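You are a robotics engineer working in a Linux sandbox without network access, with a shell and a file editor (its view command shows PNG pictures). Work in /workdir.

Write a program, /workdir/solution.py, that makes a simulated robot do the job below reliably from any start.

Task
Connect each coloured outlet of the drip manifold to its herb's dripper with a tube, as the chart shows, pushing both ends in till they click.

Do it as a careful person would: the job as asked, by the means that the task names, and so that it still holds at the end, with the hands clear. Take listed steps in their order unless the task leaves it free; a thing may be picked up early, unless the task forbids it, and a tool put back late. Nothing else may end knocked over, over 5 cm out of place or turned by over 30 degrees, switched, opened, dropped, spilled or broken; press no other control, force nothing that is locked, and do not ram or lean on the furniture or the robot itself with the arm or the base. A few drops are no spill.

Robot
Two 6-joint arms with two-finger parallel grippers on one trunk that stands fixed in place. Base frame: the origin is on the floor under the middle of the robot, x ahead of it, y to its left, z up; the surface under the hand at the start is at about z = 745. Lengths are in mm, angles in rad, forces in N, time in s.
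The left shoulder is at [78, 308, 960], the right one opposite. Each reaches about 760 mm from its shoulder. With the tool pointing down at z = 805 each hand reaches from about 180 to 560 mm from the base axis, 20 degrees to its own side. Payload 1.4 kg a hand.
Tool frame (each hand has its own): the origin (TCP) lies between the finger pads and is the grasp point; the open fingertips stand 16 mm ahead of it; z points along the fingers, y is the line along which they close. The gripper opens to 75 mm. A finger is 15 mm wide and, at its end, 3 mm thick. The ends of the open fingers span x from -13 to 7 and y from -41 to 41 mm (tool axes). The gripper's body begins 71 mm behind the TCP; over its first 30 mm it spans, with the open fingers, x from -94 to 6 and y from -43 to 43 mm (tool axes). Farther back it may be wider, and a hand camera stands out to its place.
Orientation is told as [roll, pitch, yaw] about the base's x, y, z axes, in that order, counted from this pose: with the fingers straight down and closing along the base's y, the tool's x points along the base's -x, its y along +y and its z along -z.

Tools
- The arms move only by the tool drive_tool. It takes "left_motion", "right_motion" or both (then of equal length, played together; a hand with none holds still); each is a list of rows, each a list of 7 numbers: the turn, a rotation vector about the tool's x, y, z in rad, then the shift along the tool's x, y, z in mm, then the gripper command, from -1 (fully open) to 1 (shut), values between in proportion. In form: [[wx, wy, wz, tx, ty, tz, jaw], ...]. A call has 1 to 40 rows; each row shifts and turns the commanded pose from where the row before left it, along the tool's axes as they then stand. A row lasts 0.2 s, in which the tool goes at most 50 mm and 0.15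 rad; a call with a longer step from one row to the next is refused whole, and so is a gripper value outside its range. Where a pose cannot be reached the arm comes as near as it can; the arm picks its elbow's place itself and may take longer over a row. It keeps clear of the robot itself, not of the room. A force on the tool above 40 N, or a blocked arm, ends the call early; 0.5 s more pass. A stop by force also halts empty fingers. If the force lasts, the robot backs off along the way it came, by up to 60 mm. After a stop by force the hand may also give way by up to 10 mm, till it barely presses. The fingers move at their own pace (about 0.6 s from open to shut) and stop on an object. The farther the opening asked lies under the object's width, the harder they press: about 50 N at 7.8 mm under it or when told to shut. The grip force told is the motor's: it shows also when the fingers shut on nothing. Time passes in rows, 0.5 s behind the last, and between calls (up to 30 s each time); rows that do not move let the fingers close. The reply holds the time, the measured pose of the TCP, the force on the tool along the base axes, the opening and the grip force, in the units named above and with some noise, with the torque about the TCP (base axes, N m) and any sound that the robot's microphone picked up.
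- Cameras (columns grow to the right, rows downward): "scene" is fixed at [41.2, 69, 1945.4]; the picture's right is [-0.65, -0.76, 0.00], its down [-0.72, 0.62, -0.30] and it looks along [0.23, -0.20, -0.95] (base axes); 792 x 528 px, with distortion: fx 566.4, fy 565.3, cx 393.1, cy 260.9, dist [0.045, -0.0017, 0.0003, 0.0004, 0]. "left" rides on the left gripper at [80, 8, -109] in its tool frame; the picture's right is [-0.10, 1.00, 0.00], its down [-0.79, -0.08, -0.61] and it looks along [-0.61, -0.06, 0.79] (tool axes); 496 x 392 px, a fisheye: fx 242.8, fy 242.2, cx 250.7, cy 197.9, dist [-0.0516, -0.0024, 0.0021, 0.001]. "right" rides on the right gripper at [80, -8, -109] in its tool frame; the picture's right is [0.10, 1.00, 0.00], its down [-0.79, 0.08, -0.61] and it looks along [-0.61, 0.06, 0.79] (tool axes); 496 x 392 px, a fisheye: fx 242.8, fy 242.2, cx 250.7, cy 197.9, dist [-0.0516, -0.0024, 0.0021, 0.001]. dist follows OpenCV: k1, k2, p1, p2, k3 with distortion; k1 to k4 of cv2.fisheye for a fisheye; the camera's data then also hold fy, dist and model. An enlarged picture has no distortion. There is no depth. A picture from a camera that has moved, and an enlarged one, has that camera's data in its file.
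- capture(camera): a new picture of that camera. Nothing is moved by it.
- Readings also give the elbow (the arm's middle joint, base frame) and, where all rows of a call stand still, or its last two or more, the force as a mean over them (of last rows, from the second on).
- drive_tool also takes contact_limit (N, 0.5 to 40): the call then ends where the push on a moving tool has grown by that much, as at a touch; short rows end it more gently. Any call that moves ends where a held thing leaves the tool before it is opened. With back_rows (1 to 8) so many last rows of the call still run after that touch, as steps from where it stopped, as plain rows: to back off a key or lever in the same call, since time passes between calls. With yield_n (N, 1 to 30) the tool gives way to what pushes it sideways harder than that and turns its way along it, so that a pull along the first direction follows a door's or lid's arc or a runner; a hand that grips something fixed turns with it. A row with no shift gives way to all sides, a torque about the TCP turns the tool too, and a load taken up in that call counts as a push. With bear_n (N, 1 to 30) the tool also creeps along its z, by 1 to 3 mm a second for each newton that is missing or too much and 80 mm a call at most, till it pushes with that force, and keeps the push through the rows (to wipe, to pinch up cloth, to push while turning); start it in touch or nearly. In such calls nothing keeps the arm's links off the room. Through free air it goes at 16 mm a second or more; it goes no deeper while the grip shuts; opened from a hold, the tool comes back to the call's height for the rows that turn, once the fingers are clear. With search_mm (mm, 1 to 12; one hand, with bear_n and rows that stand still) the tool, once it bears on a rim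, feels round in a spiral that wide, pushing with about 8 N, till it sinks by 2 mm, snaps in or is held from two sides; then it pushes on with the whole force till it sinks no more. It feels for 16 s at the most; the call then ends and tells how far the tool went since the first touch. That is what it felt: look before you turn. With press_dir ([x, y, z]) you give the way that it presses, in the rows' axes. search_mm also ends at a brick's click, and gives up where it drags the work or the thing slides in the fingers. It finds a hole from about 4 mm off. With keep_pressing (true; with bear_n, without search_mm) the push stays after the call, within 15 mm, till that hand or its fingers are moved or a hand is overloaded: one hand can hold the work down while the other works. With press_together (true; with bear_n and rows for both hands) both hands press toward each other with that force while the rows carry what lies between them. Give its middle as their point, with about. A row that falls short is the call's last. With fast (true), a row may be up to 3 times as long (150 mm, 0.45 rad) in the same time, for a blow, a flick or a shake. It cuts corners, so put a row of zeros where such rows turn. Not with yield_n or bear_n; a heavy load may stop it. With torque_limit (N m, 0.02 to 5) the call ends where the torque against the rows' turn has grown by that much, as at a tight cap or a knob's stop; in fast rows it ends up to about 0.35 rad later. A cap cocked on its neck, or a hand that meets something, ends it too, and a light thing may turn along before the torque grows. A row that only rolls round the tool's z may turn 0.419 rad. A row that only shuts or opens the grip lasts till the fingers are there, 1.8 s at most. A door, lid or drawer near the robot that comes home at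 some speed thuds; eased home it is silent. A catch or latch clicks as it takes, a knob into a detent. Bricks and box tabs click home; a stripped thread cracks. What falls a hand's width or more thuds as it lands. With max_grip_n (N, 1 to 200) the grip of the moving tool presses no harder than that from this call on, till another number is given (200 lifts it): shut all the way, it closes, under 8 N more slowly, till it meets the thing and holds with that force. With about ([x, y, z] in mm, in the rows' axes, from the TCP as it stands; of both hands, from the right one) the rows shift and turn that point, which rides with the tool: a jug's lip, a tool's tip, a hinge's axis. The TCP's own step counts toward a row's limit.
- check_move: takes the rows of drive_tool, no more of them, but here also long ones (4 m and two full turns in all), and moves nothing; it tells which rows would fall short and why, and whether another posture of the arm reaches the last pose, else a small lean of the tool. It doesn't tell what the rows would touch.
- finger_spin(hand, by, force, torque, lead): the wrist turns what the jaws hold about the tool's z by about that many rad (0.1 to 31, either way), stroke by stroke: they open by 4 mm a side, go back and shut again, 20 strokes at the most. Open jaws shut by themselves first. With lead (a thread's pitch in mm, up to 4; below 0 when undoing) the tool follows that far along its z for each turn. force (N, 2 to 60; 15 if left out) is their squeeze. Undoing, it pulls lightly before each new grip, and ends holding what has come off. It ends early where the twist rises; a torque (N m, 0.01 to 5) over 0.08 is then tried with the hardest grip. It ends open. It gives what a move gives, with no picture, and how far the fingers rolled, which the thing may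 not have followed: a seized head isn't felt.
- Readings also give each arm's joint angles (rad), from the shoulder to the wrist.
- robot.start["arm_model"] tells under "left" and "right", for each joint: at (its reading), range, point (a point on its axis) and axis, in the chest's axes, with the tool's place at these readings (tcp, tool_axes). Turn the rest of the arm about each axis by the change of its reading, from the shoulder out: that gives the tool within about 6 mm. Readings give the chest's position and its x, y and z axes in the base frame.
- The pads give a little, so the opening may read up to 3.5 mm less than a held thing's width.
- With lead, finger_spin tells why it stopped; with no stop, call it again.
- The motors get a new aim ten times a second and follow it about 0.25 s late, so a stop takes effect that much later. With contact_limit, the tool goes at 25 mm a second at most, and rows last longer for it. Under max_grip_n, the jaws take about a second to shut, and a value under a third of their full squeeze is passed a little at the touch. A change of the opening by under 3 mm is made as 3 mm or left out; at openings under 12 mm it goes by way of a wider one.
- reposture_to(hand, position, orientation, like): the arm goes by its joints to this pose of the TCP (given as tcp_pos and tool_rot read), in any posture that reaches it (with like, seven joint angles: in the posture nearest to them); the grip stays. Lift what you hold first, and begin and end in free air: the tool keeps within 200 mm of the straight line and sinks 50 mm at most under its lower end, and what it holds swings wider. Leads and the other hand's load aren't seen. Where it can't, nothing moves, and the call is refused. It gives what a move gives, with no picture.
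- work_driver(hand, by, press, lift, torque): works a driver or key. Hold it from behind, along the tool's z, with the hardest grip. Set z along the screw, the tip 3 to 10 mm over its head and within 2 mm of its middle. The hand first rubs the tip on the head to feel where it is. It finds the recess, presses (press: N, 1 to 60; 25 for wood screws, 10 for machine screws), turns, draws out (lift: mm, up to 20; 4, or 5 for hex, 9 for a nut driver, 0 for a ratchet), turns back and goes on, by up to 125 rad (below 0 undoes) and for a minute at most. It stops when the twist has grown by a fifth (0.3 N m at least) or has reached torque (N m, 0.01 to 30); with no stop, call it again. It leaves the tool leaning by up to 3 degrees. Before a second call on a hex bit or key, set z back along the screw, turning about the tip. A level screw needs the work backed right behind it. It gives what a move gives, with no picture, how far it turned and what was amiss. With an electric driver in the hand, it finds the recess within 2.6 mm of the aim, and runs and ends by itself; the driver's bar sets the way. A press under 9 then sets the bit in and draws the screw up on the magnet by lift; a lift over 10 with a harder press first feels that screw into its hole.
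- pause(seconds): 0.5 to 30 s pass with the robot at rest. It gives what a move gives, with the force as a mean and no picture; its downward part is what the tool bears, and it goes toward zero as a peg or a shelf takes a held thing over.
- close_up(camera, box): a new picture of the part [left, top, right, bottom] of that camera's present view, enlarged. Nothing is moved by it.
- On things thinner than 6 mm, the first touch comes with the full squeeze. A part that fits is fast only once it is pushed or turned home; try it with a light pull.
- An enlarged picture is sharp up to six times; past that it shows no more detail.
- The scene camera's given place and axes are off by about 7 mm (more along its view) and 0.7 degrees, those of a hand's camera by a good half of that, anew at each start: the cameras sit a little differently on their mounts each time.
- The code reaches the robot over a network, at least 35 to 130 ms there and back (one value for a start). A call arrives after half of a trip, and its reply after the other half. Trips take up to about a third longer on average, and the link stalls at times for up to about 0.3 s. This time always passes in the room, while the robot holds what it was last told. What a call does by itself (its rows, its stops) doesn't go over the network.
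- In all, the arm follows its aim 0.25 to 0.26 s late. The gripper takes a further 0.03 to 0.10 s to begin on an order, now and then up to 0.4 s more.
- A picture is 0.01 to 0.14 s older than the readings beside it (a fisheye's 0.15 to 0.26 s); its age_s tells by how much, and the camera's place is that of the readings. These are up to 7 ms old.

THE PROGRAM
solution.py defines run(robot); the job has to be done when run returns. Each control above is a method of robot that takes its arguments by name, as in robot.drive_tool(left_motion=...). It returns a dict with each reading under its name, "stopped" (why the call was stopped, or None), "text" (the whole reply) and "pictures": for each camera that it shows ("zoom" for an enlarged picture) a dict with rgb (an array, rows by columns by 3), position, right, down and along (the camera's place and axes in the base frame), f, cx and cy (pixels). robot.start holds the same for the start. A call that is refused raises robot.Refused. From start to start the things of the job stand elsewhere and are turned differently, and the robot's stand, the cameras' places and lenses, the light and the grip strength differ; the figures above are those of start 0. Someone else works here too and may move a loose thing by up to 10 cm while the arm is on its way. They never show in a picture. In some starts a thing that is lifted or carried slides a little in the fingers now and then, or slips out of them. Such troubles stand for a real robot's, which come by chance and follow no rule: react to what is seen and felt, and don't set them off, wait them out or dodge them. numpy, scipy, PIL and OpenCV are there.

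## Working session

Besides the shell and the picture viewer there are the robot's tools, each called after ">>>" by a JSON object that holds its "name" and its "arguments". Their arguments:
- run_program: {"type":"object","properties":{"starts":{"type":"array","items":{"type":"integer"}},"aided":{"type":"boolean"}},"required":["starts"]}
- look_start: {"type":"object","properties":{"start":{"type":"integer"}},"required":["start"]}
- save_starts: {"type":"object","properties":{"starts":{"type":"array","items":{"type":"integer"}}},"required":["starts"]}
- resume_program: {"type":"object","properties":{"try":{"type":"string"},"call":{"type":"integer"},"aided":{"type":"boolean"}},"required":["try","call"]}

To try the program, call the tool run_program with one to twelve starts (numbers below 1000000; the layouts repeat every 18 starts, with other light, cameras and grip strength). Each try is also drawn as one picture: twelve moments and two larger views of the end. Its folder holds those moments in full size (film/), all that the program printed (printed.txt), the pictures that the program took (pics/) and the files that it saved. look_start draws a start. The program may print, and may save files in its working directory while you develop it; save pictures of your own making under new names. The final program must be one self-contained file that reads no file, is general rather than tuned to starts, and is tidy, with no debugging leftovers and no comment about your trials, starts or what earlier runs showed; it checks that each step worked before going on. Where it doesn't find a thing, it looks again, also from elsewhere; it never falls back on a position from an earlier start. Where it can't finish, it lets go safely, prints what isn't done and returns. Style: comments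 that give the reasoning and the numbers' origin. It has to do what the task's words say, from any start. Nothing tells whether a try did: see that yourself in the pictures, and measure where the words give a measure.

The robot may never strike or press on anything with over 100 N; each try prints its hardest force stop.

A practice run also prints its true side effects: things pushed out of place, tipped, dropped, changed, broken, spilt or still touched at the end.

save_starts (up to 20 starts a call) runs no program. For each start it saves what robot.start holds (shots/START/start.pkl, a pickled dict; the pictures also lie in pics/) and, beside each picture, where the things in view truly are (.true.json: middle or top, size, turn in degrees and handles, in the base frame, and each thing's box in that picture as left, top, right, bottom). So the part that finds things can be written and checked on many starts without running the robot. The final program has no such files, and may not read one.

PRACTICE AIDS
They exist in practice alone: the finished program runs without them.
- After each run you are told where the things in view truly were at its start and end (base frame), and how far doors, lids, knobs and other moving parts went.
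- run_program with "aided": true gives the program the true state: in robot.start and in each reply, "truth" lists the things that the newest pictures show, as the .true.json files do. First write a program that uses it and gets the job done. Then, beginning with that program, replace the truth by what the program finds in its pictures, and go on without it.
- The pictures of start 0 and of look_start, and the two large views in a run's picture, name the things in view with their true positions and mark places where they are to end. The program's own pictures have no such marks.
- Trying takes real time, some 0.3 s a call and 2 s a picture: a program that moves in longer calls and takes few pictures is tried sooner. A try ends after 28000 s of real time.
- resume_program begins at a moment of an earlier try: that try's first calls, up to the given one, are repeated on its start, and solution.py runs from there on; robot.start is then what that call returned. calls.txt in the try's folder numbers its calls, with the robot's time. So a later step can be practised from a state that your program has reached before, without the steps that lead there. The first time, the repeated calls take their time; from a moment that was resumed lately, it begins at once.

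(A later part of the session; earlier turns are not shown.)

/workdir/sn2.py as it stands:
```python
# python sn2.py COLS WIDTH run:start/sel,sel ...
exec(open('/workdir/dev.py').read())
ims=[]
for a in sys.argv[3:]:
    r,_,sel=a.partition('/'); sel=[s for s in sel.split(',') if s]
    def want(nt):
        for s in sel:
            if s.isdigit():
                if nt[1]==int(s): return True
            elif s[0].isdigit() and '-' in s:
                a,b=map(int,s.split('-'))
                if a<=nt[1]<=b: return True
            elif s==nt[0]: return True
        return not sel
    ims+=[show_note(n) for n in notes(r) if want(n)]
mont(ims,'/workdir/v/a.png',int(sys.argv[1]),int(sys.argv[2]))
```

```bash
cd /workdir; grep -v "^  held\|^  rest\|^  press" runs/028_start6/dbg.txt | cut -c1-150 | sed -n '1,215p'
```

```text
rig [384.  42. 745.] 1.710634114282934
loose [(-87, 368, 6, -2), (-73, 312, 6, 2), (-64, 421, 6, 0), (-12, 376, 9, -150)]
loose [(-88, 370, 6, -2), (-74, 314, 6, 2), (-66, 423, 6, 0), (-13, 378, 9, -150), (-32, -464, 6, 8), (11, -374, 6, -1), (5, -277, 6, -5)]
TUBE (4, 10) left 10 -140 32 69.3
  grasp [ 0.  0. 76.] 34.0
  grasp [ 0.  0. 76.] 34.0
  miss 2.2 [2.  0.  1.1] [0.3 0.3 2.5]
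  lay az -140 yaw -120 slant 20 lay yaw -127
     socket q 0.99 [-2.3 -4.8 -1.8] tip [12.1 -2.2 12.4]
  pivot push 3.0 short 0.4 dz -2.3 give 5.8 [-3.  -1.5 -1.6] (5.4, 0.1)
  pivot push 3.1 short 1.0 dz 2.8 give 5.8 [-3.5 -1.6 -0.7] (5.0, 0.0)
     socket q 0.98 [-3.8 -6.1 -2.5] tip [10.9  3.6 12. ]
     socket q 0.92 [-3.6 -7.3 -2.4] tip [ 0.4 -1.7  4.8]
     socket q 0.96 [-2.7 -5.2 -4.3] tip [ 1.9 -0.6  1.2]
  stirred
     socket q 0.84 [-3.4 -5.8 -4.2] tip [-2.8  0.1 -2.8]
     # 66 ['heard=snap']
     socket q 0.81 [-2.6 -5.  -3.1] tip [-2.8  0.1 -9.1]
  plugged 10 n=68
  candidates [(4.6, 5, -277, 6), (0.0, -28, -171, 8)]
 E2 left 75 landed 216 -128 34 -127 cost inf
RELAY left (np.float64(2.0191950176079247), 4, np.float64(-1.7453292519943295)) 75
     # 86 ['heard=pop']
  lay az -100 yaw -100 slant 20 lay yaw -100
     socket q 0.97 [-1.4 -3.9  0. ] tip [14.9  1.2 12.7]
     socket q 0.96 [-0.9 -3.8  0.6] tip [1.7 0.2 8. ]
     socket q 0.80 [-2.  -3.8 -1.1] tip [-1.7  0.  -1.1]
  stirred
     socket q 0.83 [-3.1 -4.9 -1.5] tip [-2.1  0.  -0.8]
     socket q 0.81 [-3.5 -5.6 -1.6] tip [-2.3  0.  -0.3]
  stirred
     socket q 0.80 [-3.1 -5.5 -1.7] tip [-2.5 -0.  -0. ]
     socket q 0.80 [-3.9 -5.9 -1.7] tip [-2.7  0.   0.5]
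  stirred
     socket q 0.78 [-3.6 -6.  -1.6] tip [-2.7  0.   0.6]
     socket q 0.80 [-3.9 -6.3 -1.6] tip [-2.8  0.   0.7]
  stirred
     socket q 0.79 [-4.  -6.4 -1.4] tip [-2.7  0.   0.6]
     socket q 0.80 [-4.1 -6.3 -1.4] tip [-2.7  0.1  0.6]
  stirred
     socket q 0.80 [-4.  -6.3 -1.3] tip [-2.8  0.1  0.6]
     socket q 0.79 [-4.  -6.4 -1.4] tip [-2.7  0.1  0.9]
  stirred
     socket q 0.80 [-3.9 -6.4 -1.4] tip [-2.9  0.   1.1]
  AGAIN the spigot does not find the hole 142
  lay az -100 yaw -140 slant 20 lay yaw -100
     socket q 0.95 [-3.1 -2.7 -0.9] tip [20.2  3.4 18.6]
     socket q 0.96 [-3.3 -3.  -1.1] tip [ 3.3  2.5 10.1]
     socket q 0.83 [-4.9 -3.5 -2.1] tip [-1.2  0.1 -2.3]
     # 159 ['heard=snap']
     socket q 0.83 [-5.5 -4.6 -1.3] tip [-1.6  0.1 -8.1]
  plugged 4 n=161
  candidates [(0.7, -91, -289, 5), (4.3, 12, -279, 6), (6.4, 22, -381, 6)]
 E2 right 169 landed 250 -111 68 -84 cost 2.0241588089223606
  grasp [ 0.  0. 68.] 34.0
  grasp [ 0.  0. 68.] 34.0
  miss -0.2 [-0.1  0.5 -0.2] [ 0.4  0.8 -0.4]
  bring yaw 98 slant 32 need 227 [-20. -20.  10.]
TROUBLE a pose is out of reach 181
  candidates [(4.4, 13, -278, 6), (6.4, 22, -380, 6)]
  candidates [(4.4, 13, -278, 6), (6.4, 22, -380, 6), (4.2, 5, -276, 6), (1.7, -119, -156, 6)]
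  candidates [(4.4, 13, -278, 6), (6.4, 22, -380, 6), (4.2, 5, -276, 6), (1.7, -119, -156, 6), (6.0, 11, -375, 6), (9.2, -32, -465, 6), (4.2, 5, -277,
  candidates [(4.4, 13, -278, 6), (6.4, 22, -380, 6), (4.2, 5, -276, 6), (1.7, -119, -156, 6), (6.0, 11, -375, 6), (9.2, -32, -465, 6), (4.2, 5, -277,
  candidates [(4.4, 13, -278, 6), (6.4, 22, -380, 6), (4.2, 5, -276, 6), (1.7, -119, -156, 5), (6.0, 11, -375, 6), (9.2, -32, -465, 6), (4.2, 5, -277,
  candidates [(4.4, 13, -278, 6), (6.4, 22, -380, 6), (4.2, 6, -276, 6), (1.7, -119, -156, 5), (6.0, 11, -375, 6), (9.2, -32, -465, 6), (4.2, 5, -277,
 E2 right 219 landed 158 -139 57 -59 cost 2.128904387046721
  grasp [ 0.  0. 76.] 34.0
  grasp [-15.   0.  76.] 34.0
TROUBLE the connector is not where it was seen 227
  candidates [(6.4, 21, -380, 6), (4.3, 12, -278, 6)]
  candidates [(6.4, 21, -380, 6), (4.3, 12, -278, 6), (4.2, 5, -276, 6)]
  candidates [(6.4, 21, -380, 6), (4.3, 12, -278, 6), (4.2, 5, -276, 6), (6.0, 10, -375, 6), (9.2, -33, -465, 6), (4.2, 4, -277, 6)]
  candidates [(6.4, 21, -380, 6), (4.3, 12, -278, 6), (4.2, 5, -276, 6), (6.0, 10, -375, 6), (9.2, -33, -465, 6), (4.2, 4, -277, 6), (6.1, 12, -374, 6
  candidates [(6.4, 22, -380, 6), (4.3, 12, -278, 6), (4.2, 5, -276, 6), (6.0, 10, -375, 6), (9.2, -33, -465, 6), (4.2, 4, -277, 6), (6.1, 13, -374, 6
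  candidates [(6.4, 22, -380, 6), (4.3, 12, -278, 6), (4.2, 5, -276, 6), (6.0, 10, -375, 6), (9.2, -33, -465, 6), (4.2, 4, -277, 6), (6.1, 13, -374, 6
RELAY left (np.float64(3.0119839159275568), 4, np.float64(-1.4835298641951802)) 259
     # 270 ['heard=pop']
  lay az -85 yaw -65 slant 20 lay yaw -85
     socket q 0.96 [ 1.  -2.6 -0.1] tip [10.3 -3.5 15.8]
     socket q 0.96 [ 1.2 -3.2  1.1] tip [-0.6  0.6  4.3]
     socket q 0.80 [ 0.3 -2.8 -0.8] tip [-0.8  0.  -3. ]
     # 286 ['heard=snap']
     socket q 0.77 [ 0.4 -2.9  0.4] tip [ -0.9  -0.  -10.1]
  plugged 4 n=288
  candidates [(6.1, 12, -375, 6), (1.8, 65, -233, 6), (4.2, 5, -277, 6)]
  candidates [(6.1, 12, -374, 6), (1.8, 65, -232, 6), (4.2, 5, -277, 6), (1.1, 60, -232, 6)]
  candidates [(6.1, 12, -374, 6), (1.8, 65, -232, 6), (4.2, 5, -277, 6), (1.1, 60, -232, 6), (6.2, 12, -376, 6), (1.8, 66, -233, 5), (4.3, 6, -277, 6)
  candidates [(6.1, 12, -374, 6), (1.8, 65, -232, 6), (4.2, 5, -277, 6), (1.1, 60, -232, 6), (6.2, 12, -376, 6), (1.8, 66, -233, 5), (4.3, 6, -277, 6)
  candidates [(6.1, 12, -374, 6), (1.8, 65, -232, 6), (4.2, 5, -277, 6), (1.1, 60, -232, 6), (6.2, 12, -376, 6), (1.8, 66, -233, 5), (4.3, 6, -277, 6)
  candidates [(6.1, 12, -374, 6), (1.8, 65, -232, 6), (4.2, 5, -277, 6), (1.1, 60, -232, 6), (6.2, 12, -376, 6), (1.8, 66, -233, 5), (4.3, 6, -277, 6)
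 E2 left 311 landed 186 -71 52 1 cost inf
RELAY right (np.float64(2.797826218822509), 4, np.float64(1.8325957145940461)) 311
     # 323 ['heard=pop']
  lay az 105 yaw 105 slant 20 lay yaw 105
     socket q 0.95 [-0.5  0.4 -1.5] tip [16.5  1.4 10.5]
     socket q 0.84 [-1.   0.8 -1.9] tip [-0.7  1.1  6.9]
     socket q 0.81 [-1.5  0.3 -2.7] tip [-1.3 -0.  -2.3]
     # 338 ['heard=snap']
     socket q 0.81 [-1.2  0.7 -2.2] tip [-1.8 -0.1 -7.7]
  plugged 4 n=340
  candidates [(1.4, -82, 134, 5)]
  candidates [(1.4, -82, 134, 5), (1.4, -83, 134, 5), (4.2, 4, -280, 6)]
  candidates [(1.4, -82, 134, 5), (1.4, -83, 134, 5), (4.2, 4, -280, 6), (1.4, -81, 136, 5)]
  candidates [(1.4, -82, 134, 5), (1.4, -83, 134, 5), (4.2, 4, -280, 6), (1.4, -81, 136, 5), (1.4, -83, 133, 5)]
  candidates [(1.4, -82, 134, 5), (1.4, -83, 134, 5), (4.2, 4, -280, 6), (1.4, -81, 136, 5), (1.4, -83, 133, 5), (6.2, 11, -376, 6), (4.3, 5, -277, 6)
  candidates [(1.4, -82, 134, 5), (1.4, -83, 134, 5), (4.2, 4, -280, 6), (1.4, -81, 136, 5), (1.4, -83, 133, 5), (6.2, 12, -376, 6), (4.3, 5, -277, 6)
  candidates [(1.4, -82, 134, 5), (1.4, -83, 134, 5), (4.2, 4, -280, 6), (1.4, -81, 136, 5), (1.4, -83, 133, 5), (6.2, 12, -376, 6), (4.3, 5, -277, 6)
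 E2 left 371 landed 209 113 75 -172 cost 0.8966526879902095
  grasp [15.  0. 84.] 34.0
  grasp [15.  0. 84.] 34.0
  miss 1.3 [1.3 0.1 0.6] [-1.2  0.5  6.2]
  bring yaw -102 slant 20 need 144 [0. 0. 0.]
     socket q 0.98 [-1.2 -5.4 -2. ] tip [14.2  0.8 18.4]
  pivot push 3.0 short -2.3 dz -1.6 give 4.9 [ 0.9 -1.6  0.1] (4.1, 0.0)
  pivot push 2.5 short 1.9 dz 0.5 give 4.9 [-0.1 -2.9 -0.4] (4.9, 0.0)
     socket q 0.96 [-0.7 -5.7 -1.6] tip [11.4  1.1  6.8]
  pivot push 3.0 short -1.6 dz -5.4 give 6.1 [ 1.6 -2.8 -0.1] (5.6, 0.1)
  pivot push 2.7 short 4.3 dz -4.3 give 6.0 [-0.5 -2.8 -0.1] (5.6, 0.0)
  pivot push 3.5 short 0.3 dz -2.8 give 6.0 [ 6.7 -5.9  0.6] (5.4, 0.0)
     socket q 0.98 [-1.1 -6.  -3.9] tip [10.  -3.1  7.7]
     socket q 0.96 [-1.  -6.2 -3.1] tip [-0.7 -0.7  3.3]
     socket q 0.95 [-0.9 -4.9 -4.6] tip [ 1.  -0.7  1.3]
  stirred
     socket q 0.96 [-1.  -4.8 -5.1] tip [ 0.4 -0.1  1.3]
     socket q 0.82 [-1.5 -6.2 -4.5] tip [-2.9  0.2 -2.9]
     # 420 ['heard=snap']
     socket q 0.79 [-0.6 -4.9 -3.6] tip [-3.3  0.2 -8.5]
  plugged 10 n=422
TUBE (3, 9) right 3 105 425 742.3
  grasp [ 0.  0. 68.] 34.0
  grasp [ 0.  0. 76.] 34.0
  miss 0.3 [ 0.1 -0.1  0.7] [-0.5 -0.3 -0.3]
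  lay az 105 yaw 95 slant 20 lay yaw 102
     socket q 0.90 [-0.4  0.  -0.5] tip [21.  -1.1 10.2]
  pivot push 3.0 short 3.2 dz -0.0 give 5.2 [0.5 3.4 0.3] (0.1, 5.3)
  pivot push 3.6 short -1.4 dz 1.8 give 5.2 [1.9 3.6 0.9] (0.1, 3.9)
     socket q 0.84 [-0.5  1.3  0.1] tip [13.5 -3.6  2.8]
     socket q 0.74 [-1.6  3.2 -0.9] tip [-3.2 -0.8  8.9]
     socket q 0.67 [-1.9  2.1 -2.1] tip [-2.5 -0.1 -0.2]
  stirred
     socket q 0.65 [-2.9  2.5 -2.3] tip [-2.6 -0.  -0. ]
     socket q 0.64 [-3.5  3.4 -2.7] tip [-3.1 -0.   0.9]
  stirred
     socket q 0.70 [-3.1  3.9 -2.7] tip [-3.1 -0.   1.2]
     socket q 0.68 [-3.8  4.1 -3.2] tip [-3.2 -0.1  1.1]
  stirred
     socket q 0.73 [-3.6  4.  -2.8] tip [-3.1  0.   0.7]
     socket q 0.69 [-3.9  4.3 -2.6] tip [-3.3 -0.   1. ]
  stirred
     socket q 0.70 [-3.7  4.1 -2.6] tip [-3.1 -0.   0.7]
     socket q 0.65 [-3.4  3.8 -2.4] tip [-3.1 -0.   0.6]
  stirred
     socket q 0.68 [-3.5  4.2 -2.3] tip [-3.   0.   0.3]
     socket q 0.67 [-3.3  4.1 -2.6] tip [-3.4  0.   1.1]
  stirred
     socket q 0.70 [-3.6  4.1 -2.7] tip [-3.4  0.1  1.1]
  AGAIN the spigot does not find the hole 498
  lay az 105 yaw 65 slant 20 lay yaw 105
     socket q 0.90 [ 0.1  1.2 -0.7] tip [24.7  4.  16.7]
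     socket q 0.94 [ 1.   1.3 -1.2] tip [ 5.2  1.5 10.6]
     socket q 0.65 [-0.3  1.5 -2.6] tip [ 1.2 -0.8  1.7]
  stirred
     socket q 0.64 [-0.8  2.1 -2.9] tip [-1.5  0.1 -1.5]
     socket q 0.66 [-0.6  2.1 -2. ] tip [-1.6  0.  -1.5]
  stirred
     socket q 0.67 [-1.1  2.3 -2.2] tip [-1.8  0.1 -1. ]
     socket q 0.64 [-1.2  2.4 -2.2] tip [-1.7  0.1 -1. ]
  stirred
     socket q 0.67 [-1.1  2.3 -2.1] tip [-1.9  0.  -1. ]
     socket q 0.64 [-1.   3.  -2.2] tip [-2.2 -0.  -0.2]
  stirred
     socket q 0.65 [-1.8  2.9 -1.9] tip [-1.9  0.1 -0.8]
     socket q 0.64 [-1.3  1.9 -3.8] tip [-1.6  0.3  0.8]
  stirred
     socket q 0.63 [-0.9  2.5 -2.6] tip [-1.9  0.1 -0.1]
     socket q 0.66 [-1.5  2.7 -2.3] tip [-1.9  0.1 -0.3]
  stirred
     socket q 0.66 [-1.6  3.  -2. ] tip [-1.9  0.1 -0.5]
  AGAIN the spigot does not find the hole 557
  lay az 105 yaw 105 slant 8 lay yaw 105
     socket q 0.94 [-0.7  1.  -1.4] tip [18.5  0.9 14.5]
     socket q 0.92 [-1.8  1.8 -1.8] tip [ 1.4 -1.7 12.5]
     socket q 0.79 [-2.7  2.1 -2.9] tip [-2.4 -0.  -0.2]
  stirred
     socket q 0.77 [-3.4  2.6 -3.4] tip [-2.6 -0.  -0.3]
     socket q 0.76 [-3.7  3.3 -3.4] tip [-5.1 -0.5  2.1]
     socket q 0.83 [-3.9  4.2 -3.3] tip [-4.2 -0.4  1.8]
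  stirred
     socket q 0.80 [-4.2  4.  -3.6] tip [-5.1 -0.6  2.7]
     socket q 0.79 [-4.1  4.3 -3.4] tip [-3.8 -0.3  1.6]
  stirred
     socket q 0.83 [-4.1  4.2 -3.8] tip [-4.8 -0.5  2.3]
     socket q 0.82 [-4.1  4.3 -3.5] tip [-4.  -0.3  1.8]
  stirred
     socket q 0.82 [-4.2  4.3 -3.9] tip [-4.1 -0.2  2.2]
     socket q 0.82 [-4.   4.1 -4. ] tip [-4.3 -0.3  2. ]
  stirred
     socket q 0.81 [-3.8  4.3 -3.6] tip [-6.  -0.8  3.2]
  AGAIN the spigot does not find the hole 614
TROUBLE the spigot does not find the hole 615
loose [(-87, 369, 5, -2), (-64, 422, 5, -1), (-20, 378, 9, -80), (-29, -463, 5, 4), (-66, -323, 5, 38), (6, -276, 5, -4)]
TUBE (3, 9) right 3 105 634 1081.4
  grasp [ 0.  0. 84.] 34.0
  grasp [ 0.  0. 84.] 34.0
  miss 0.5 [ 0.6 -0.2 -0.6] [-0.2 -0.4  1.8]
  lay az 105 yaw 105 slant 8 lay yaw 105
     socket q 0.87 [-0.3  0.1 -1. ] tip [18.1  0.8 13.3]
  pivot push 3.0 short 1.5 dz -0.8 give 4.7 [ 0.9  2.7 -0.8] (0.0, 5.9)
  pivot push 3.3 short 5.8 dz 1.6 give 4.6 [-0.7  4.1  1.1] (0.1, 5.6)
  pivot push 4.6 short 3.0 dz 1.2 give 4.7 [ 0.1  5.5 -0.1] (0.2, 5.4)
  pivot push 5.2 short 1.7 dz 1.0 give 4.7 [1.2 5.4 0.8] (0.1, 5.6)
     socket q 0.91 [-1.2  1.3  0. ] tip [15.3 -0.6  2.3]
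  pivot push 3.0 short 2.4 dz -4.6 give 6.1 [ 0.2  4.3 -0.8] (0.1, 5.4)
  pivot push 3.4 short 5.7 dz -2.3 give 6.1 [0.9 4.4 0.9] (0.0, 5.5)
  pivot push 4.3 short 0.5 dz -2.1 give 6.1 [-0.4  4.3  0.2] (0.1, 5.3)
```

```bash
cd /workdir; grep -n "" runs/028_start6/dbg.txt | awk -F: '($1>=36 && $1<=84)' | cut -c1-170; grep -n "TUBE (3, 9)" runs/028_start6/dbg.txt; python sn2.py 5 380 28:6/96-125,455-475
```

```text
36:  rest q 0.96 tilt 7 az -119 [106.3  -0.1 113.9] ([485.0, 50.0, 855.0], 159.0, 2)
37:  rest q 0.81 tilt 8 az -119 [105.8  -0.4 113.9] ([485.0, 50.0, 855.0], 159.0, 2)
38:     # 86 ['heard=pop']
39:  held slant 17.4 lat -0.8 face [ 2.5  0.6 27.3] over 19.4 q 0.78 tilt 2.7 w 12.6 ([485.0, 49.0, 894.0], 159.0, 1)
40:  lay az -100 yaw -100 slant 20 lay yaw -100
41:  held slant 17.8 lat -0.6 face [ 2.5 -0.1 28. ] over 20.1 q 0.83 tilt 2.0 w 12.6 ([379.0, -21.0, 828.0], 177.0, 1)
42:     socket q 0.97 [-1.4 -3.9  0. ] tip [14.9  1.2 12.7]
43:  held slant 17.3 lat -0.8 face [ 2.5  0.1 27.1] over 19.2 q 0.73 tilt 0.7 w 12.6 ([380.0, -9.0, 824.0], 177.0, 1)
44:     socket q 0.96 [-0.9 -3.8  0.6] tip [1.7 0.2 8. ]
45:  held slant 14.9 lat -0.9 face [ 2.7  0.1 26.1] over 18.5 q 0.82 tilt 2.1 w 12.6 ([380.0, -7.0, 813.0], 177.0, 2)
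46:     socket q 0.80 [-2.  -3.8 -1.1] tip [-1.7  0.  -1.1]
47:  stirred
48:  held slant 14.5 lat -0.9 face [ 3.3  0.2 25.5] over 18.0 q 0.95 tilt 0.3 w 12.6 ([380.0, -7.0, 813.0], 177.0, 4)
49:     socket q 0.83 [-3.1 -4.9 -1.5] tip [-2.1  0.  -0.8]
50:  held slant 13.9 lat -0.7 face [ 3.7  0.2 25.3] over 17.9 q 0.95 tilt 0.3 w 12.6 ([379.0, -8.0, 813.0], 177.0, 5)
51:     socket q 0.81 [-3.5 -5.6 -1.6] tip [-2.3  0.  -0.3]
52:  stirred
53:  held slant 13.5 lat -0.7 face [ 3.8  0.6 24.7] over 17.4 q 0.94 tilt 0.3 w 12.6 ([379.0, -8.0, 813.0], 177.0, 6)
54:     socket q 0.80 [-3.1 -5.5 -1.7] tip [-2.5 -0.  -0. ]
55:  held slant 12.7 lat -0.6 face [ 3.9  0.4 24.1] over 16.8 q 0.95 tilt 0.2 w 12.6 ([379.0, -8.0, 813.0], 177.0, 6)
56:     socket q 0.80 [-3.9 -5.9 -1.7] tip [-2.7  0.   0.5]
57:  stirred
58:  held slant 12.9 lat -0.7 face [ 3.9  0.5 24. ] over 16.7 q 0.95 tilt 0.9 w 12.6 ([379.0, -8.0, 813.0], 177.0, 7)
59:     socket q 0.78 [-3.6 -6.  -1.6] tip [-2.7  0.   0.6]
60:  held slant 12.7 lat -0.6 face [ 4.   0.2 23.9] over 16.6 q 0.95 tilt 0.3 w 12.6 ([379.0, -8.0, 813.0], 177.0, 7)
61:     socket q 0.80 [-3.9 -6.3 -1.6] tip [-2.8  0.   0.7]
62:  stirred
63:  held slant 12.7 lat -0.5 face [ 3.7  0.2 23.8] over 16.5 q 0.95 tilt 0.7 w 12.6 ([379.0, -8.0, 813.0], 177.0, 7)
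64:     socket q 0.79 [-4.  -6.4 -1.4] tip [-2.7  0.   0.6]
65:  held slant 12.9 lat -0.5 face [ 4.1  0.4 23.9] over 16.6 q 0.92 tilt 0.6 w 12.6 ([379.0, -8.0, 813.0], 177.0, 7)
66:     socket q 0.80 [-4.1 -6.3 -1.4] tip [-2.7  0.1  0.6]
67:  stirred
68:  held slant 12.9 lat -0.5 face [ 4.1  0.3 23.7] over 16.5 q 0.95 tilt 0.6 w 12.6 ([379.0, -8.0, 813.0], 177.0, 7)
69:     socket q 0.80 [-4.  -6.3 -1.3] tip [-2.8  0.1  0.6]
70:  held slant 12.8 lat -0.4 face [ 4.2  0.3 23.6] over 16.4 q 0.95 tilt 0.4 w 12.6 ([379.0, -8.0, 813.0], 177.0, 7)
71:     socket q 0.79 [-4.  -6.4 -1.4] tip [-2.7  0.1  0.9]
72:  stirred
73:  held slant 12.5 lat -0.4 face [ 4.3  0.4 23.6] over 16.4 q 0.94 tilt 0.4 w 12.6 ([379.0, -8.0, 813.0], 177.0, 7)
74:     socket q 0.80 [-3.9 -6.4 -1.4] tip [-2.9  0.   1.1]
75:  AGAIN the spigot does not find the hole 142
76:  held slant 18.0 lat -0.1 face [ 2.6  0.4 27.7] over 19.9 q 0.87 tilt 4.9 w 12.6 ([377.0, -16.0, 858.0], 177.0, 6)
77:  lay az -100 yaw -140 slant 20 lay yaw -100
78:  held slant 18.1 lat 0.0 face [ 2.7  0.5 28.4] over 20.6 q 0.87 tilt 2.8 w 12.6 ([366.0, -21.0, 834.0], 137.0, 2)
79:     socket q 0.95 [-3.1 -2.7 -0.9] tip [20.2  3.4 18.6]
80:  held slant 17.6 lat 0.1 face [ 2.6  0.8 27.9] over 20.0 q 0.76 tilt 1.4 w 12.6 ([378.0, -11.0, 825.0], 137.0, 0)
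81:     socket q 0.96 [-3.3 -3.  -1.1] tip [ 3.3  2.5 10.1]
82:  held slant 18.1 lat 0.1 face [ 2.7  0.5 28.2] over 20.4 q 0.87 tilt 0.6 w 12.6 ([380.0, -6.0, 813.0], 137.0, 2)
83:     socket q 0.83 [-4.9 -3.5 -2.1] tip [-1.2  0.1 -2.3]
84:  press 15.0 [-1.3 -0.2 12.7] ([380.0, -6.0, 812.0], 137.0, 2)
207:TUBE (3, 9) right 3 105 425 742.3
328:TUBE (3, 9) right 3 105 634 1081.4
```

View /workdir/v/a.png

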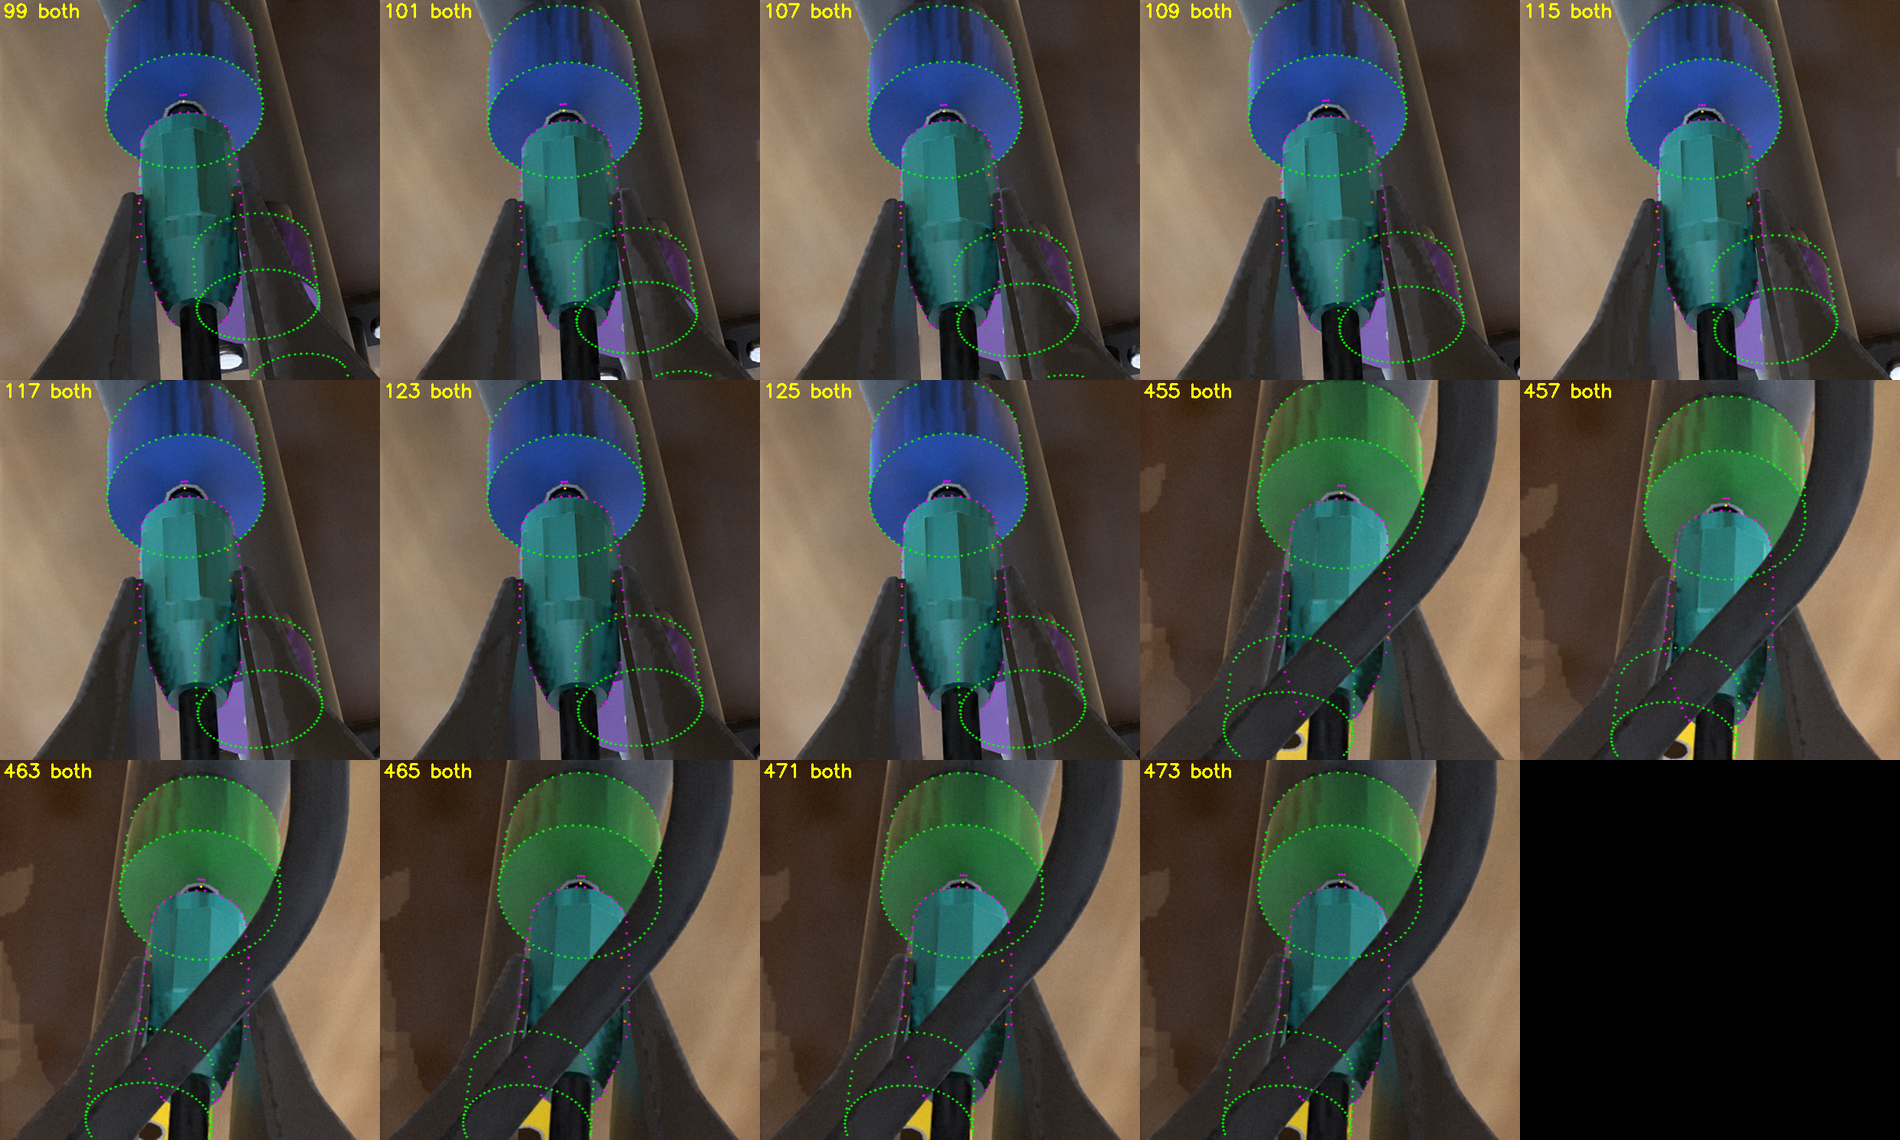

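```bash
cd /workdir; cat src/c_fit.py src/d_rig.py; python sn2.py 4 480 28:6/57,63,68,412,418,422 28:2/311,437
```

```text
# ---------------------------------------------------------------- fitting known shapes to edges

class Pose:
    """A rigid placement: world = R @ own + t."""

    def __init__(self, t, R=np.eye(3)):
        self.t, self.R = np.array(t, float), np.array(R, float)

    def __call__(self, points):
        return np.asarray(points, float) @ self.R.T + self.t

    def __matmul__(self, other):
        return Pose(self(other.t), self.R @ other.R)

    def inverse(self):
        return Pose(-self.R.T @ self.t, self.R.T)

    def nudged(self, step, pivot):
        """Shifted by step[:3] and turned by step[3:] about the pivot."""
        Q = rot(step[3:])
        return Pose(pivot + Q @ (self.t - pivot) + step[:3], Q @ self.R)

    @property
    def z(self):
        return self.R[:, 2]


def raised(pose, by):
    return Pose(pose.t + UP * by, pose.R)


def pixel_rates(view, points, pivot):
    """Pixels moved by each point for each of the six parts of a nudge: shape (points, 2, 6)."""
    pixels = view.project(points)
    moves = [e + 0 * points for e in np.eye(3)] + [np.cross(e, points - pivot) for e in np.eye(3)]
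    sizes = [1e-2] * 3 + [1e-4] * 3
    return np.stack([(view.project(points + s * m) - pixels) / s for s, m in zip(sizes, moves)], -1)


def edge_normals(view, points, tangents):
    pixels = view.project(points)
    along = unit(view.project(points + 0.05 * tangents) - pixels)
    return pixels, np.stack([along[:, 1], -along[:, 0]], 1)


def find_edges(view, pixels, normals, reach, gate=None):
    """The best colour step along each normal within reach: its offset in pixels and a weight from 0 to 1."""
    step = 0.5 if reach < 4 else 1.
    d = np.arange(-np.ceil(reach / step) - 4, np.ceil(reach / step) + 5) * step
    line = pixels[:, None] + d[None, :, None] * normals[:, None]
    side = np.stack([-normals[:, 1], normals[:, 0]], 1)[:, None]
    colours = (view.sample(line - side) + view.sample(line) + view.sample(line + side)) / 3
    before, after = colours[:, 3:-5], colours[:, 5:-3]
    contrast = np.linalg.norm(after - before, axis=2) / step / (np.linalg.norm(after + before, axis=2) / 2 + 40)
    d = d[4:-4]
    score = np.sqrt(contrast) * np.exp(-0.5 * (d / reach) ** 2)
    if gate is not None:
        score = score * gate(colours[:, :-8], colours[:, 8:])
    score[:, 1:-1] *= (contrast[:, 1:-1] >= contrast[:, :-2]) & (contrast[:, 1:-1] > contrast[:, 2:])
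    i, k = score[:, 1:-1].argmax(1) + 1, np.arange(len(pixels))
    a, b, c = contrast[k, i - 1], contrast[k, i], contrast[k, i + 1]
    offset = d[i] + step * np.clip(0.5 * (a - c) / (a - 2 * b + c - 1e-9), -0.5, 0.5)
    return offset, np.clip((score[k, i] - 0.12) / 0.15, 0, 1)


def fit_edges(views, outline, pose, pivot, firmness, reaches, anchor=None):
    """Nudges pose till the shape's edges lie on the pictures' edges.

    outline(view, pose) gives groups of points, tangents, weights and a colour gate; firmness is the 6 x 6
    information with which the pose is tied to anchor. Returns the pose, the share of edge points that fit, and the information gained.
    """
    anchor = anchor or pose
    for reach in reaches:
        rates, offsets, weights, full = [], [], [], 1e-9
        for view in views:
            for points, tangents, weight, gate in outline(view, pose):
                seen = view.shows(points) & (weight > 0)
                if seen.any():
                    pixels, normals = edge_normals(view, points[seen], tangents[seen])
                    offset, strength = find_edges(view, pixels, normals, reach, gate)
                    rates.append(np.einsum('ni,nij->nj', normals, pixel_rates(view, points[seen], pivot)))
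                    offsets.append(offset)
                    weights.append(strength * weight[seen])
                    full += weight[seen].sum()
        if not rates:
            return pose, 0., np.zeros((6, 6))
        rates, offsets, weights = (np.concatenate(x) for x in (rates, offsets, weights))
        back = anchor @ pose.inverse()
        pull = firmness @ np.r_[back(pivot) - pivot, rotvec(back.R)]
        step = np.zeros(6)
        for scale in np.maximum(reach / np.array([1, 2, 3, 4]), 0.5):
            trust = weights / (1 + ((offsets - rates @ step) / scale) ** 2) ** 1.5
            gained = (rates.T * trust) @ rates
            step = np.linalg.solve(firmness + gained, pull + (rates.T * trust) @ offsets)
        pose = pose.nudged(step, pivot)
    close = np.abs(offsets - rates @ step) < max(0.8, reach / 2.5)
    return pose, float((weights * close).sum() / full), gained


def spread(shift, turn):
    """Information of a pose that is known to shift (mm) and turn (degrees), each one number or three."""
    return np.diag(1 / np.r_[np.ones(3) * shift, np.ones(3) * np.multiply(turn, DEG)] ** 2)


# ---------------------------------------------------------------- manifold and planter

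# Sizes of the parts, measured in pictures from the hand cameras. The rig's own frame has its origin on the table
# under the middle outlet and x toward the planter.
TABLE = 745.
COUNT = 7
OUTLET_PITCH, OUTLET_TOP = 56., 52.
DRIPPER_PITCH, DRIPPER_TOP, DRIPPER_BACK = 74., 100., 105.
SOCKET_SIZES = [(12.3, 14.)] * COUNT + [(11.5, 16.6)] * COUNT      # radius and height
SOCKETS = np.array([[0, OUTLET_PITCH * (3 - i), OUTLET_TOP] for i in range(COUNT)] +
                   [[DRIPPER_BACK, DRIPPER_PITCH * (3 - i), DRIPPER_TOP] for i in range(COUNT)])


def socket_edges(eye, index, n):
    """Points and tangents on the visible edges of an upright socket, all in the rig's frame, and their weights."""
    top, (radius, height) = SOCKETS[index], SOCKET_SIZES[index]
    toward = eye - top
    facing = azimuth_of(toward)
    graze = np.arccos(min(1., radius / np.hypot(toward[0], toward[1])))
    angles = np.r_[(np.arange(n) + 0.5) * 2 * np.pi / n - np.pi, np.linspace(-0.85, 0.85, n // 3) * graze]
    drop = np.r_[np.zeros(n), np.full(n // 3, height)]
    weight = np.r_[np.where(np.abs(angles[:n]) < graze, 0.6, 1.), np.full(n // 3, float(graze > 0.5))]
    sides = max(1, n // 10)
    angles = np.r_[angles, [graze] * sides, [-graze] * sides]
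    drop = np.r_[drop, np.tile((np.arange(sides) + 0.5) / sides * height, 2)]
    weight = np.r_[weight, np.full(2 * sides, float(graze > 0.8))]
    out = np.stack([np.cos(facing + angles), np.sin(facing + angles), 0 * angles], 1)
    tangents = np.cross(UP, out)
    tangents[-2 * sides:] = UP
    return top + radius * out - drop[:, None] * UP, tangents, weight


def rig_outline(which, hidden=None):
    def outline(view, pose):
        eye = pose.inverse()(view.position)
        parts = [socket_edges(eye, i, int(np.clip(20 * view.pixels_per_mm(pose(SOCKETS[i])), 12, 70)))
                 for i in which]
        points, tangents, weights = (np.concatenate(x) for x in zip(*parts))
        points = pose(points)
        return [(points, tangents @ pose.R.T, weights * ~hidden(view, points) if hidden else weights, None)]
    return outline


def socket_matches(view, slopes, pose, index, reach):
    """Shifts in the picture, up to reach pixels, at which a socket's outline lies on edges, with their merits."""
    points, tangents, weights = socket_edges(pose.inverse()(view.position), index, 24)
    pixels, normals = edge_normals(view, pose(points), tangents @ pose.R.T)
    size = 2 * reach + 1
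    total = np.zeros((size, size), np.float32)
    for pixel, normal, weight in zip(pixels, normals, weights):
        direction = int(round(azimuth_of(normal) / np.pi * len(slopes))) % len(slopes)
        total += weight * cv2.getRectSubPix(slopes[direction], (size, size), tuple(map(float, pixel)))
    total /= weights.sum()
    rows, columns = np.nonzero((total >= cv2.dilate(total, np.ones((5, 5)))) & (total > 0.3))
    best = np.argsort(-total[rows, columns])[:6]
    return [(np.array([columns[k] - reach, rows[k] - reach], float), float(total[rows[k], columns[k]])) for k in best]


def edge_slopes(view):
    """For eight directions, how clearly each pixel lies on an edge across that direction (0 to 1)."""
    image = np.log(view.soft + 25)
    dx, dy = cv2.Sobel(image, cv2.CV_32F, 1, 0) / 8, cv2.Sobel(image, cv2.CV_32F, 0, 1) / 8
    whole = np.sqrt((dx ** 2 + dy ** 2).sum(2)) + 1e-6
    slopes = []
    for angle in np.arange(8) * np.pi / 8:
        part = np.linalg.norm(float(np.cos(angle)) * dx + float(np.sin(angle)) * dy, axis=2)
        slopes.append(cv2.GaussianBlur((part / whole) ** 4 * whole / (whole + 0.04), (0, 0), 0.7))
    return slopes


def locate_rig(view, guess, shift, turn, hidden=None):
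    """The rig's pose in a hand camera's picture, from a guess good to shift (mm) and turn (degrees about the camera).

    The sockets are matched one after the other, each match narrowing where the next may lie; the best chains are
    kept. Returns the pose, the matched sockets and the information gained, or None with fewer than four matches.
    """
    tops = guess(SOCKETS)
    usable = view.shows(tops, 0) & (unit(view.position - tops) @ guess.z > 0.15)
    if hidden:
        usable &= ~hidden(view, tops)
    rates = pixel_rates(view, tops, view.position)
    slopes = edge_slopes(view)
    prior = np.linalg.inv(spread(shift, turn))
    chains = [(0., np.zeros(6), prior, [])]
    for i in sorted(np.flatnonzero(usable), key=lambda i: norm(tops[i] - view.position)):
        J = rates[i]
        reach = int(np.clip(2.8 * np.sqrt(np.diag(J @ prior @ J.T).max()) + 2, 4, 60))
        matches = socket_matches(view, slopes, guess, i, reach)
        grown = list(chains)
        for merit, mean, cover, used in chains:
            doubt = J @ cover @ J.T + np.eye(2) * (0.8 + 0.04 * norm(J @ mean)) ** 2
            inverse = np.linalg.inv(doubt)
            gain = cover @ J.T @ inverse
            for offset, quality in matches:
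                miss = offset - J @ mean
                worth = 22 * (quality - 0.25) - 0.5 * miss @ inverse @ miss - 0.5 * np.log(np.linalg.det(doubt))
                if worth > -2:
                    grown.append((merit + worth, mean + gain @ miss, cover - gain @ J @ cover, used + [i]))
        chains = sorted(grown, key=lambda chain: -chain[0])[:40]
    _, mean, _, used = chains[0]
    if len(used) < 4:
        return None
    pose, _, gained = fit_edges([view], rig_outline(used, hidden), guess.nudged(mean, view.position), view.position,
                                spread(shift, turn), (3, 2, 1.5), guess)
    return pose, used, gained


def shifted(image, dx, dy):
    return cv2.warpAffine(image, np.float32([[1, 0, dx], [0, 1, dy]]), image.shape[1::-1],
                          flags=cv2.INTER_LINEAR | cv2.WARP_INVERSE_MAP)


def search_rig(view):
    """The rig's pose from an overview, as two rows of seven evenly spaced discs, and how clear they are."""
    corner, cell = np.array([100., -700., TABLE]), 2.

    def discs(height):
        plan = view.flatten(corner + UP * height, cell * EX, cell * EY, 300, 700)
        plan = cv2.GaussianBlur(np.log(plan + 12), (0, 0), 1.5)
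        ring = lambda mm, n: np.stack([shifted(plan, *(mm / cell * heading(a))[:2]) for a in np.arange(n) * 2 * np.pi / n])
        face, around = ring(6.6, 8), ring(21, 12)
        colour = face.mean(0)
        steps = np.linalg.norm(around - colour, axis=3) * (0.3 + 0.7 * (around.max(3) < colour.max(2) + 0.1))
        rough = np.linalg.norm(face - colour, axis=3).mean(0)
        return np.sqrt(np.clip(np.sort(steps, axis=0)[2:8].mean(0) - 1.5 * rough, 0, None))

    def row(likeness, pitch, yaw):
        at = lambda k: shifted(likeness, *(k * pitch / cell * heading(yaw + np.pi / 2))[:2])
        return np.mean([at(k) for k in range(-3, 4)], 0) - 0.5 * np.mean([at(k + 0.5) for k in range(-4, 4)], 0)

    outlets, drippers, best = discs(OUTLET_TOP), discs(DRIPPER_TOP), (-np.inf, None)
    for yaw in np.arange(-12, 13) * DEG:
        behind = cv2.dilate(row(drippers, DRIPPER_PITCH, yaw), np.ones((5, 5), np.uint8))
        total = row(outlets, OUTLET_PITCH, yaw) + shifted(behind, *(DRIPPER_BACK / cell * heading(yaw))[:2])
        j, i = np.unravel_index(total.argmax(), total.shape)
        if total[j, i] > best[0]:
            best = float(total[j, i]), Pose(corner + cell * np.array([i, j, 0]), rot(UP * yaw))
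    return best[1], best[0]
```

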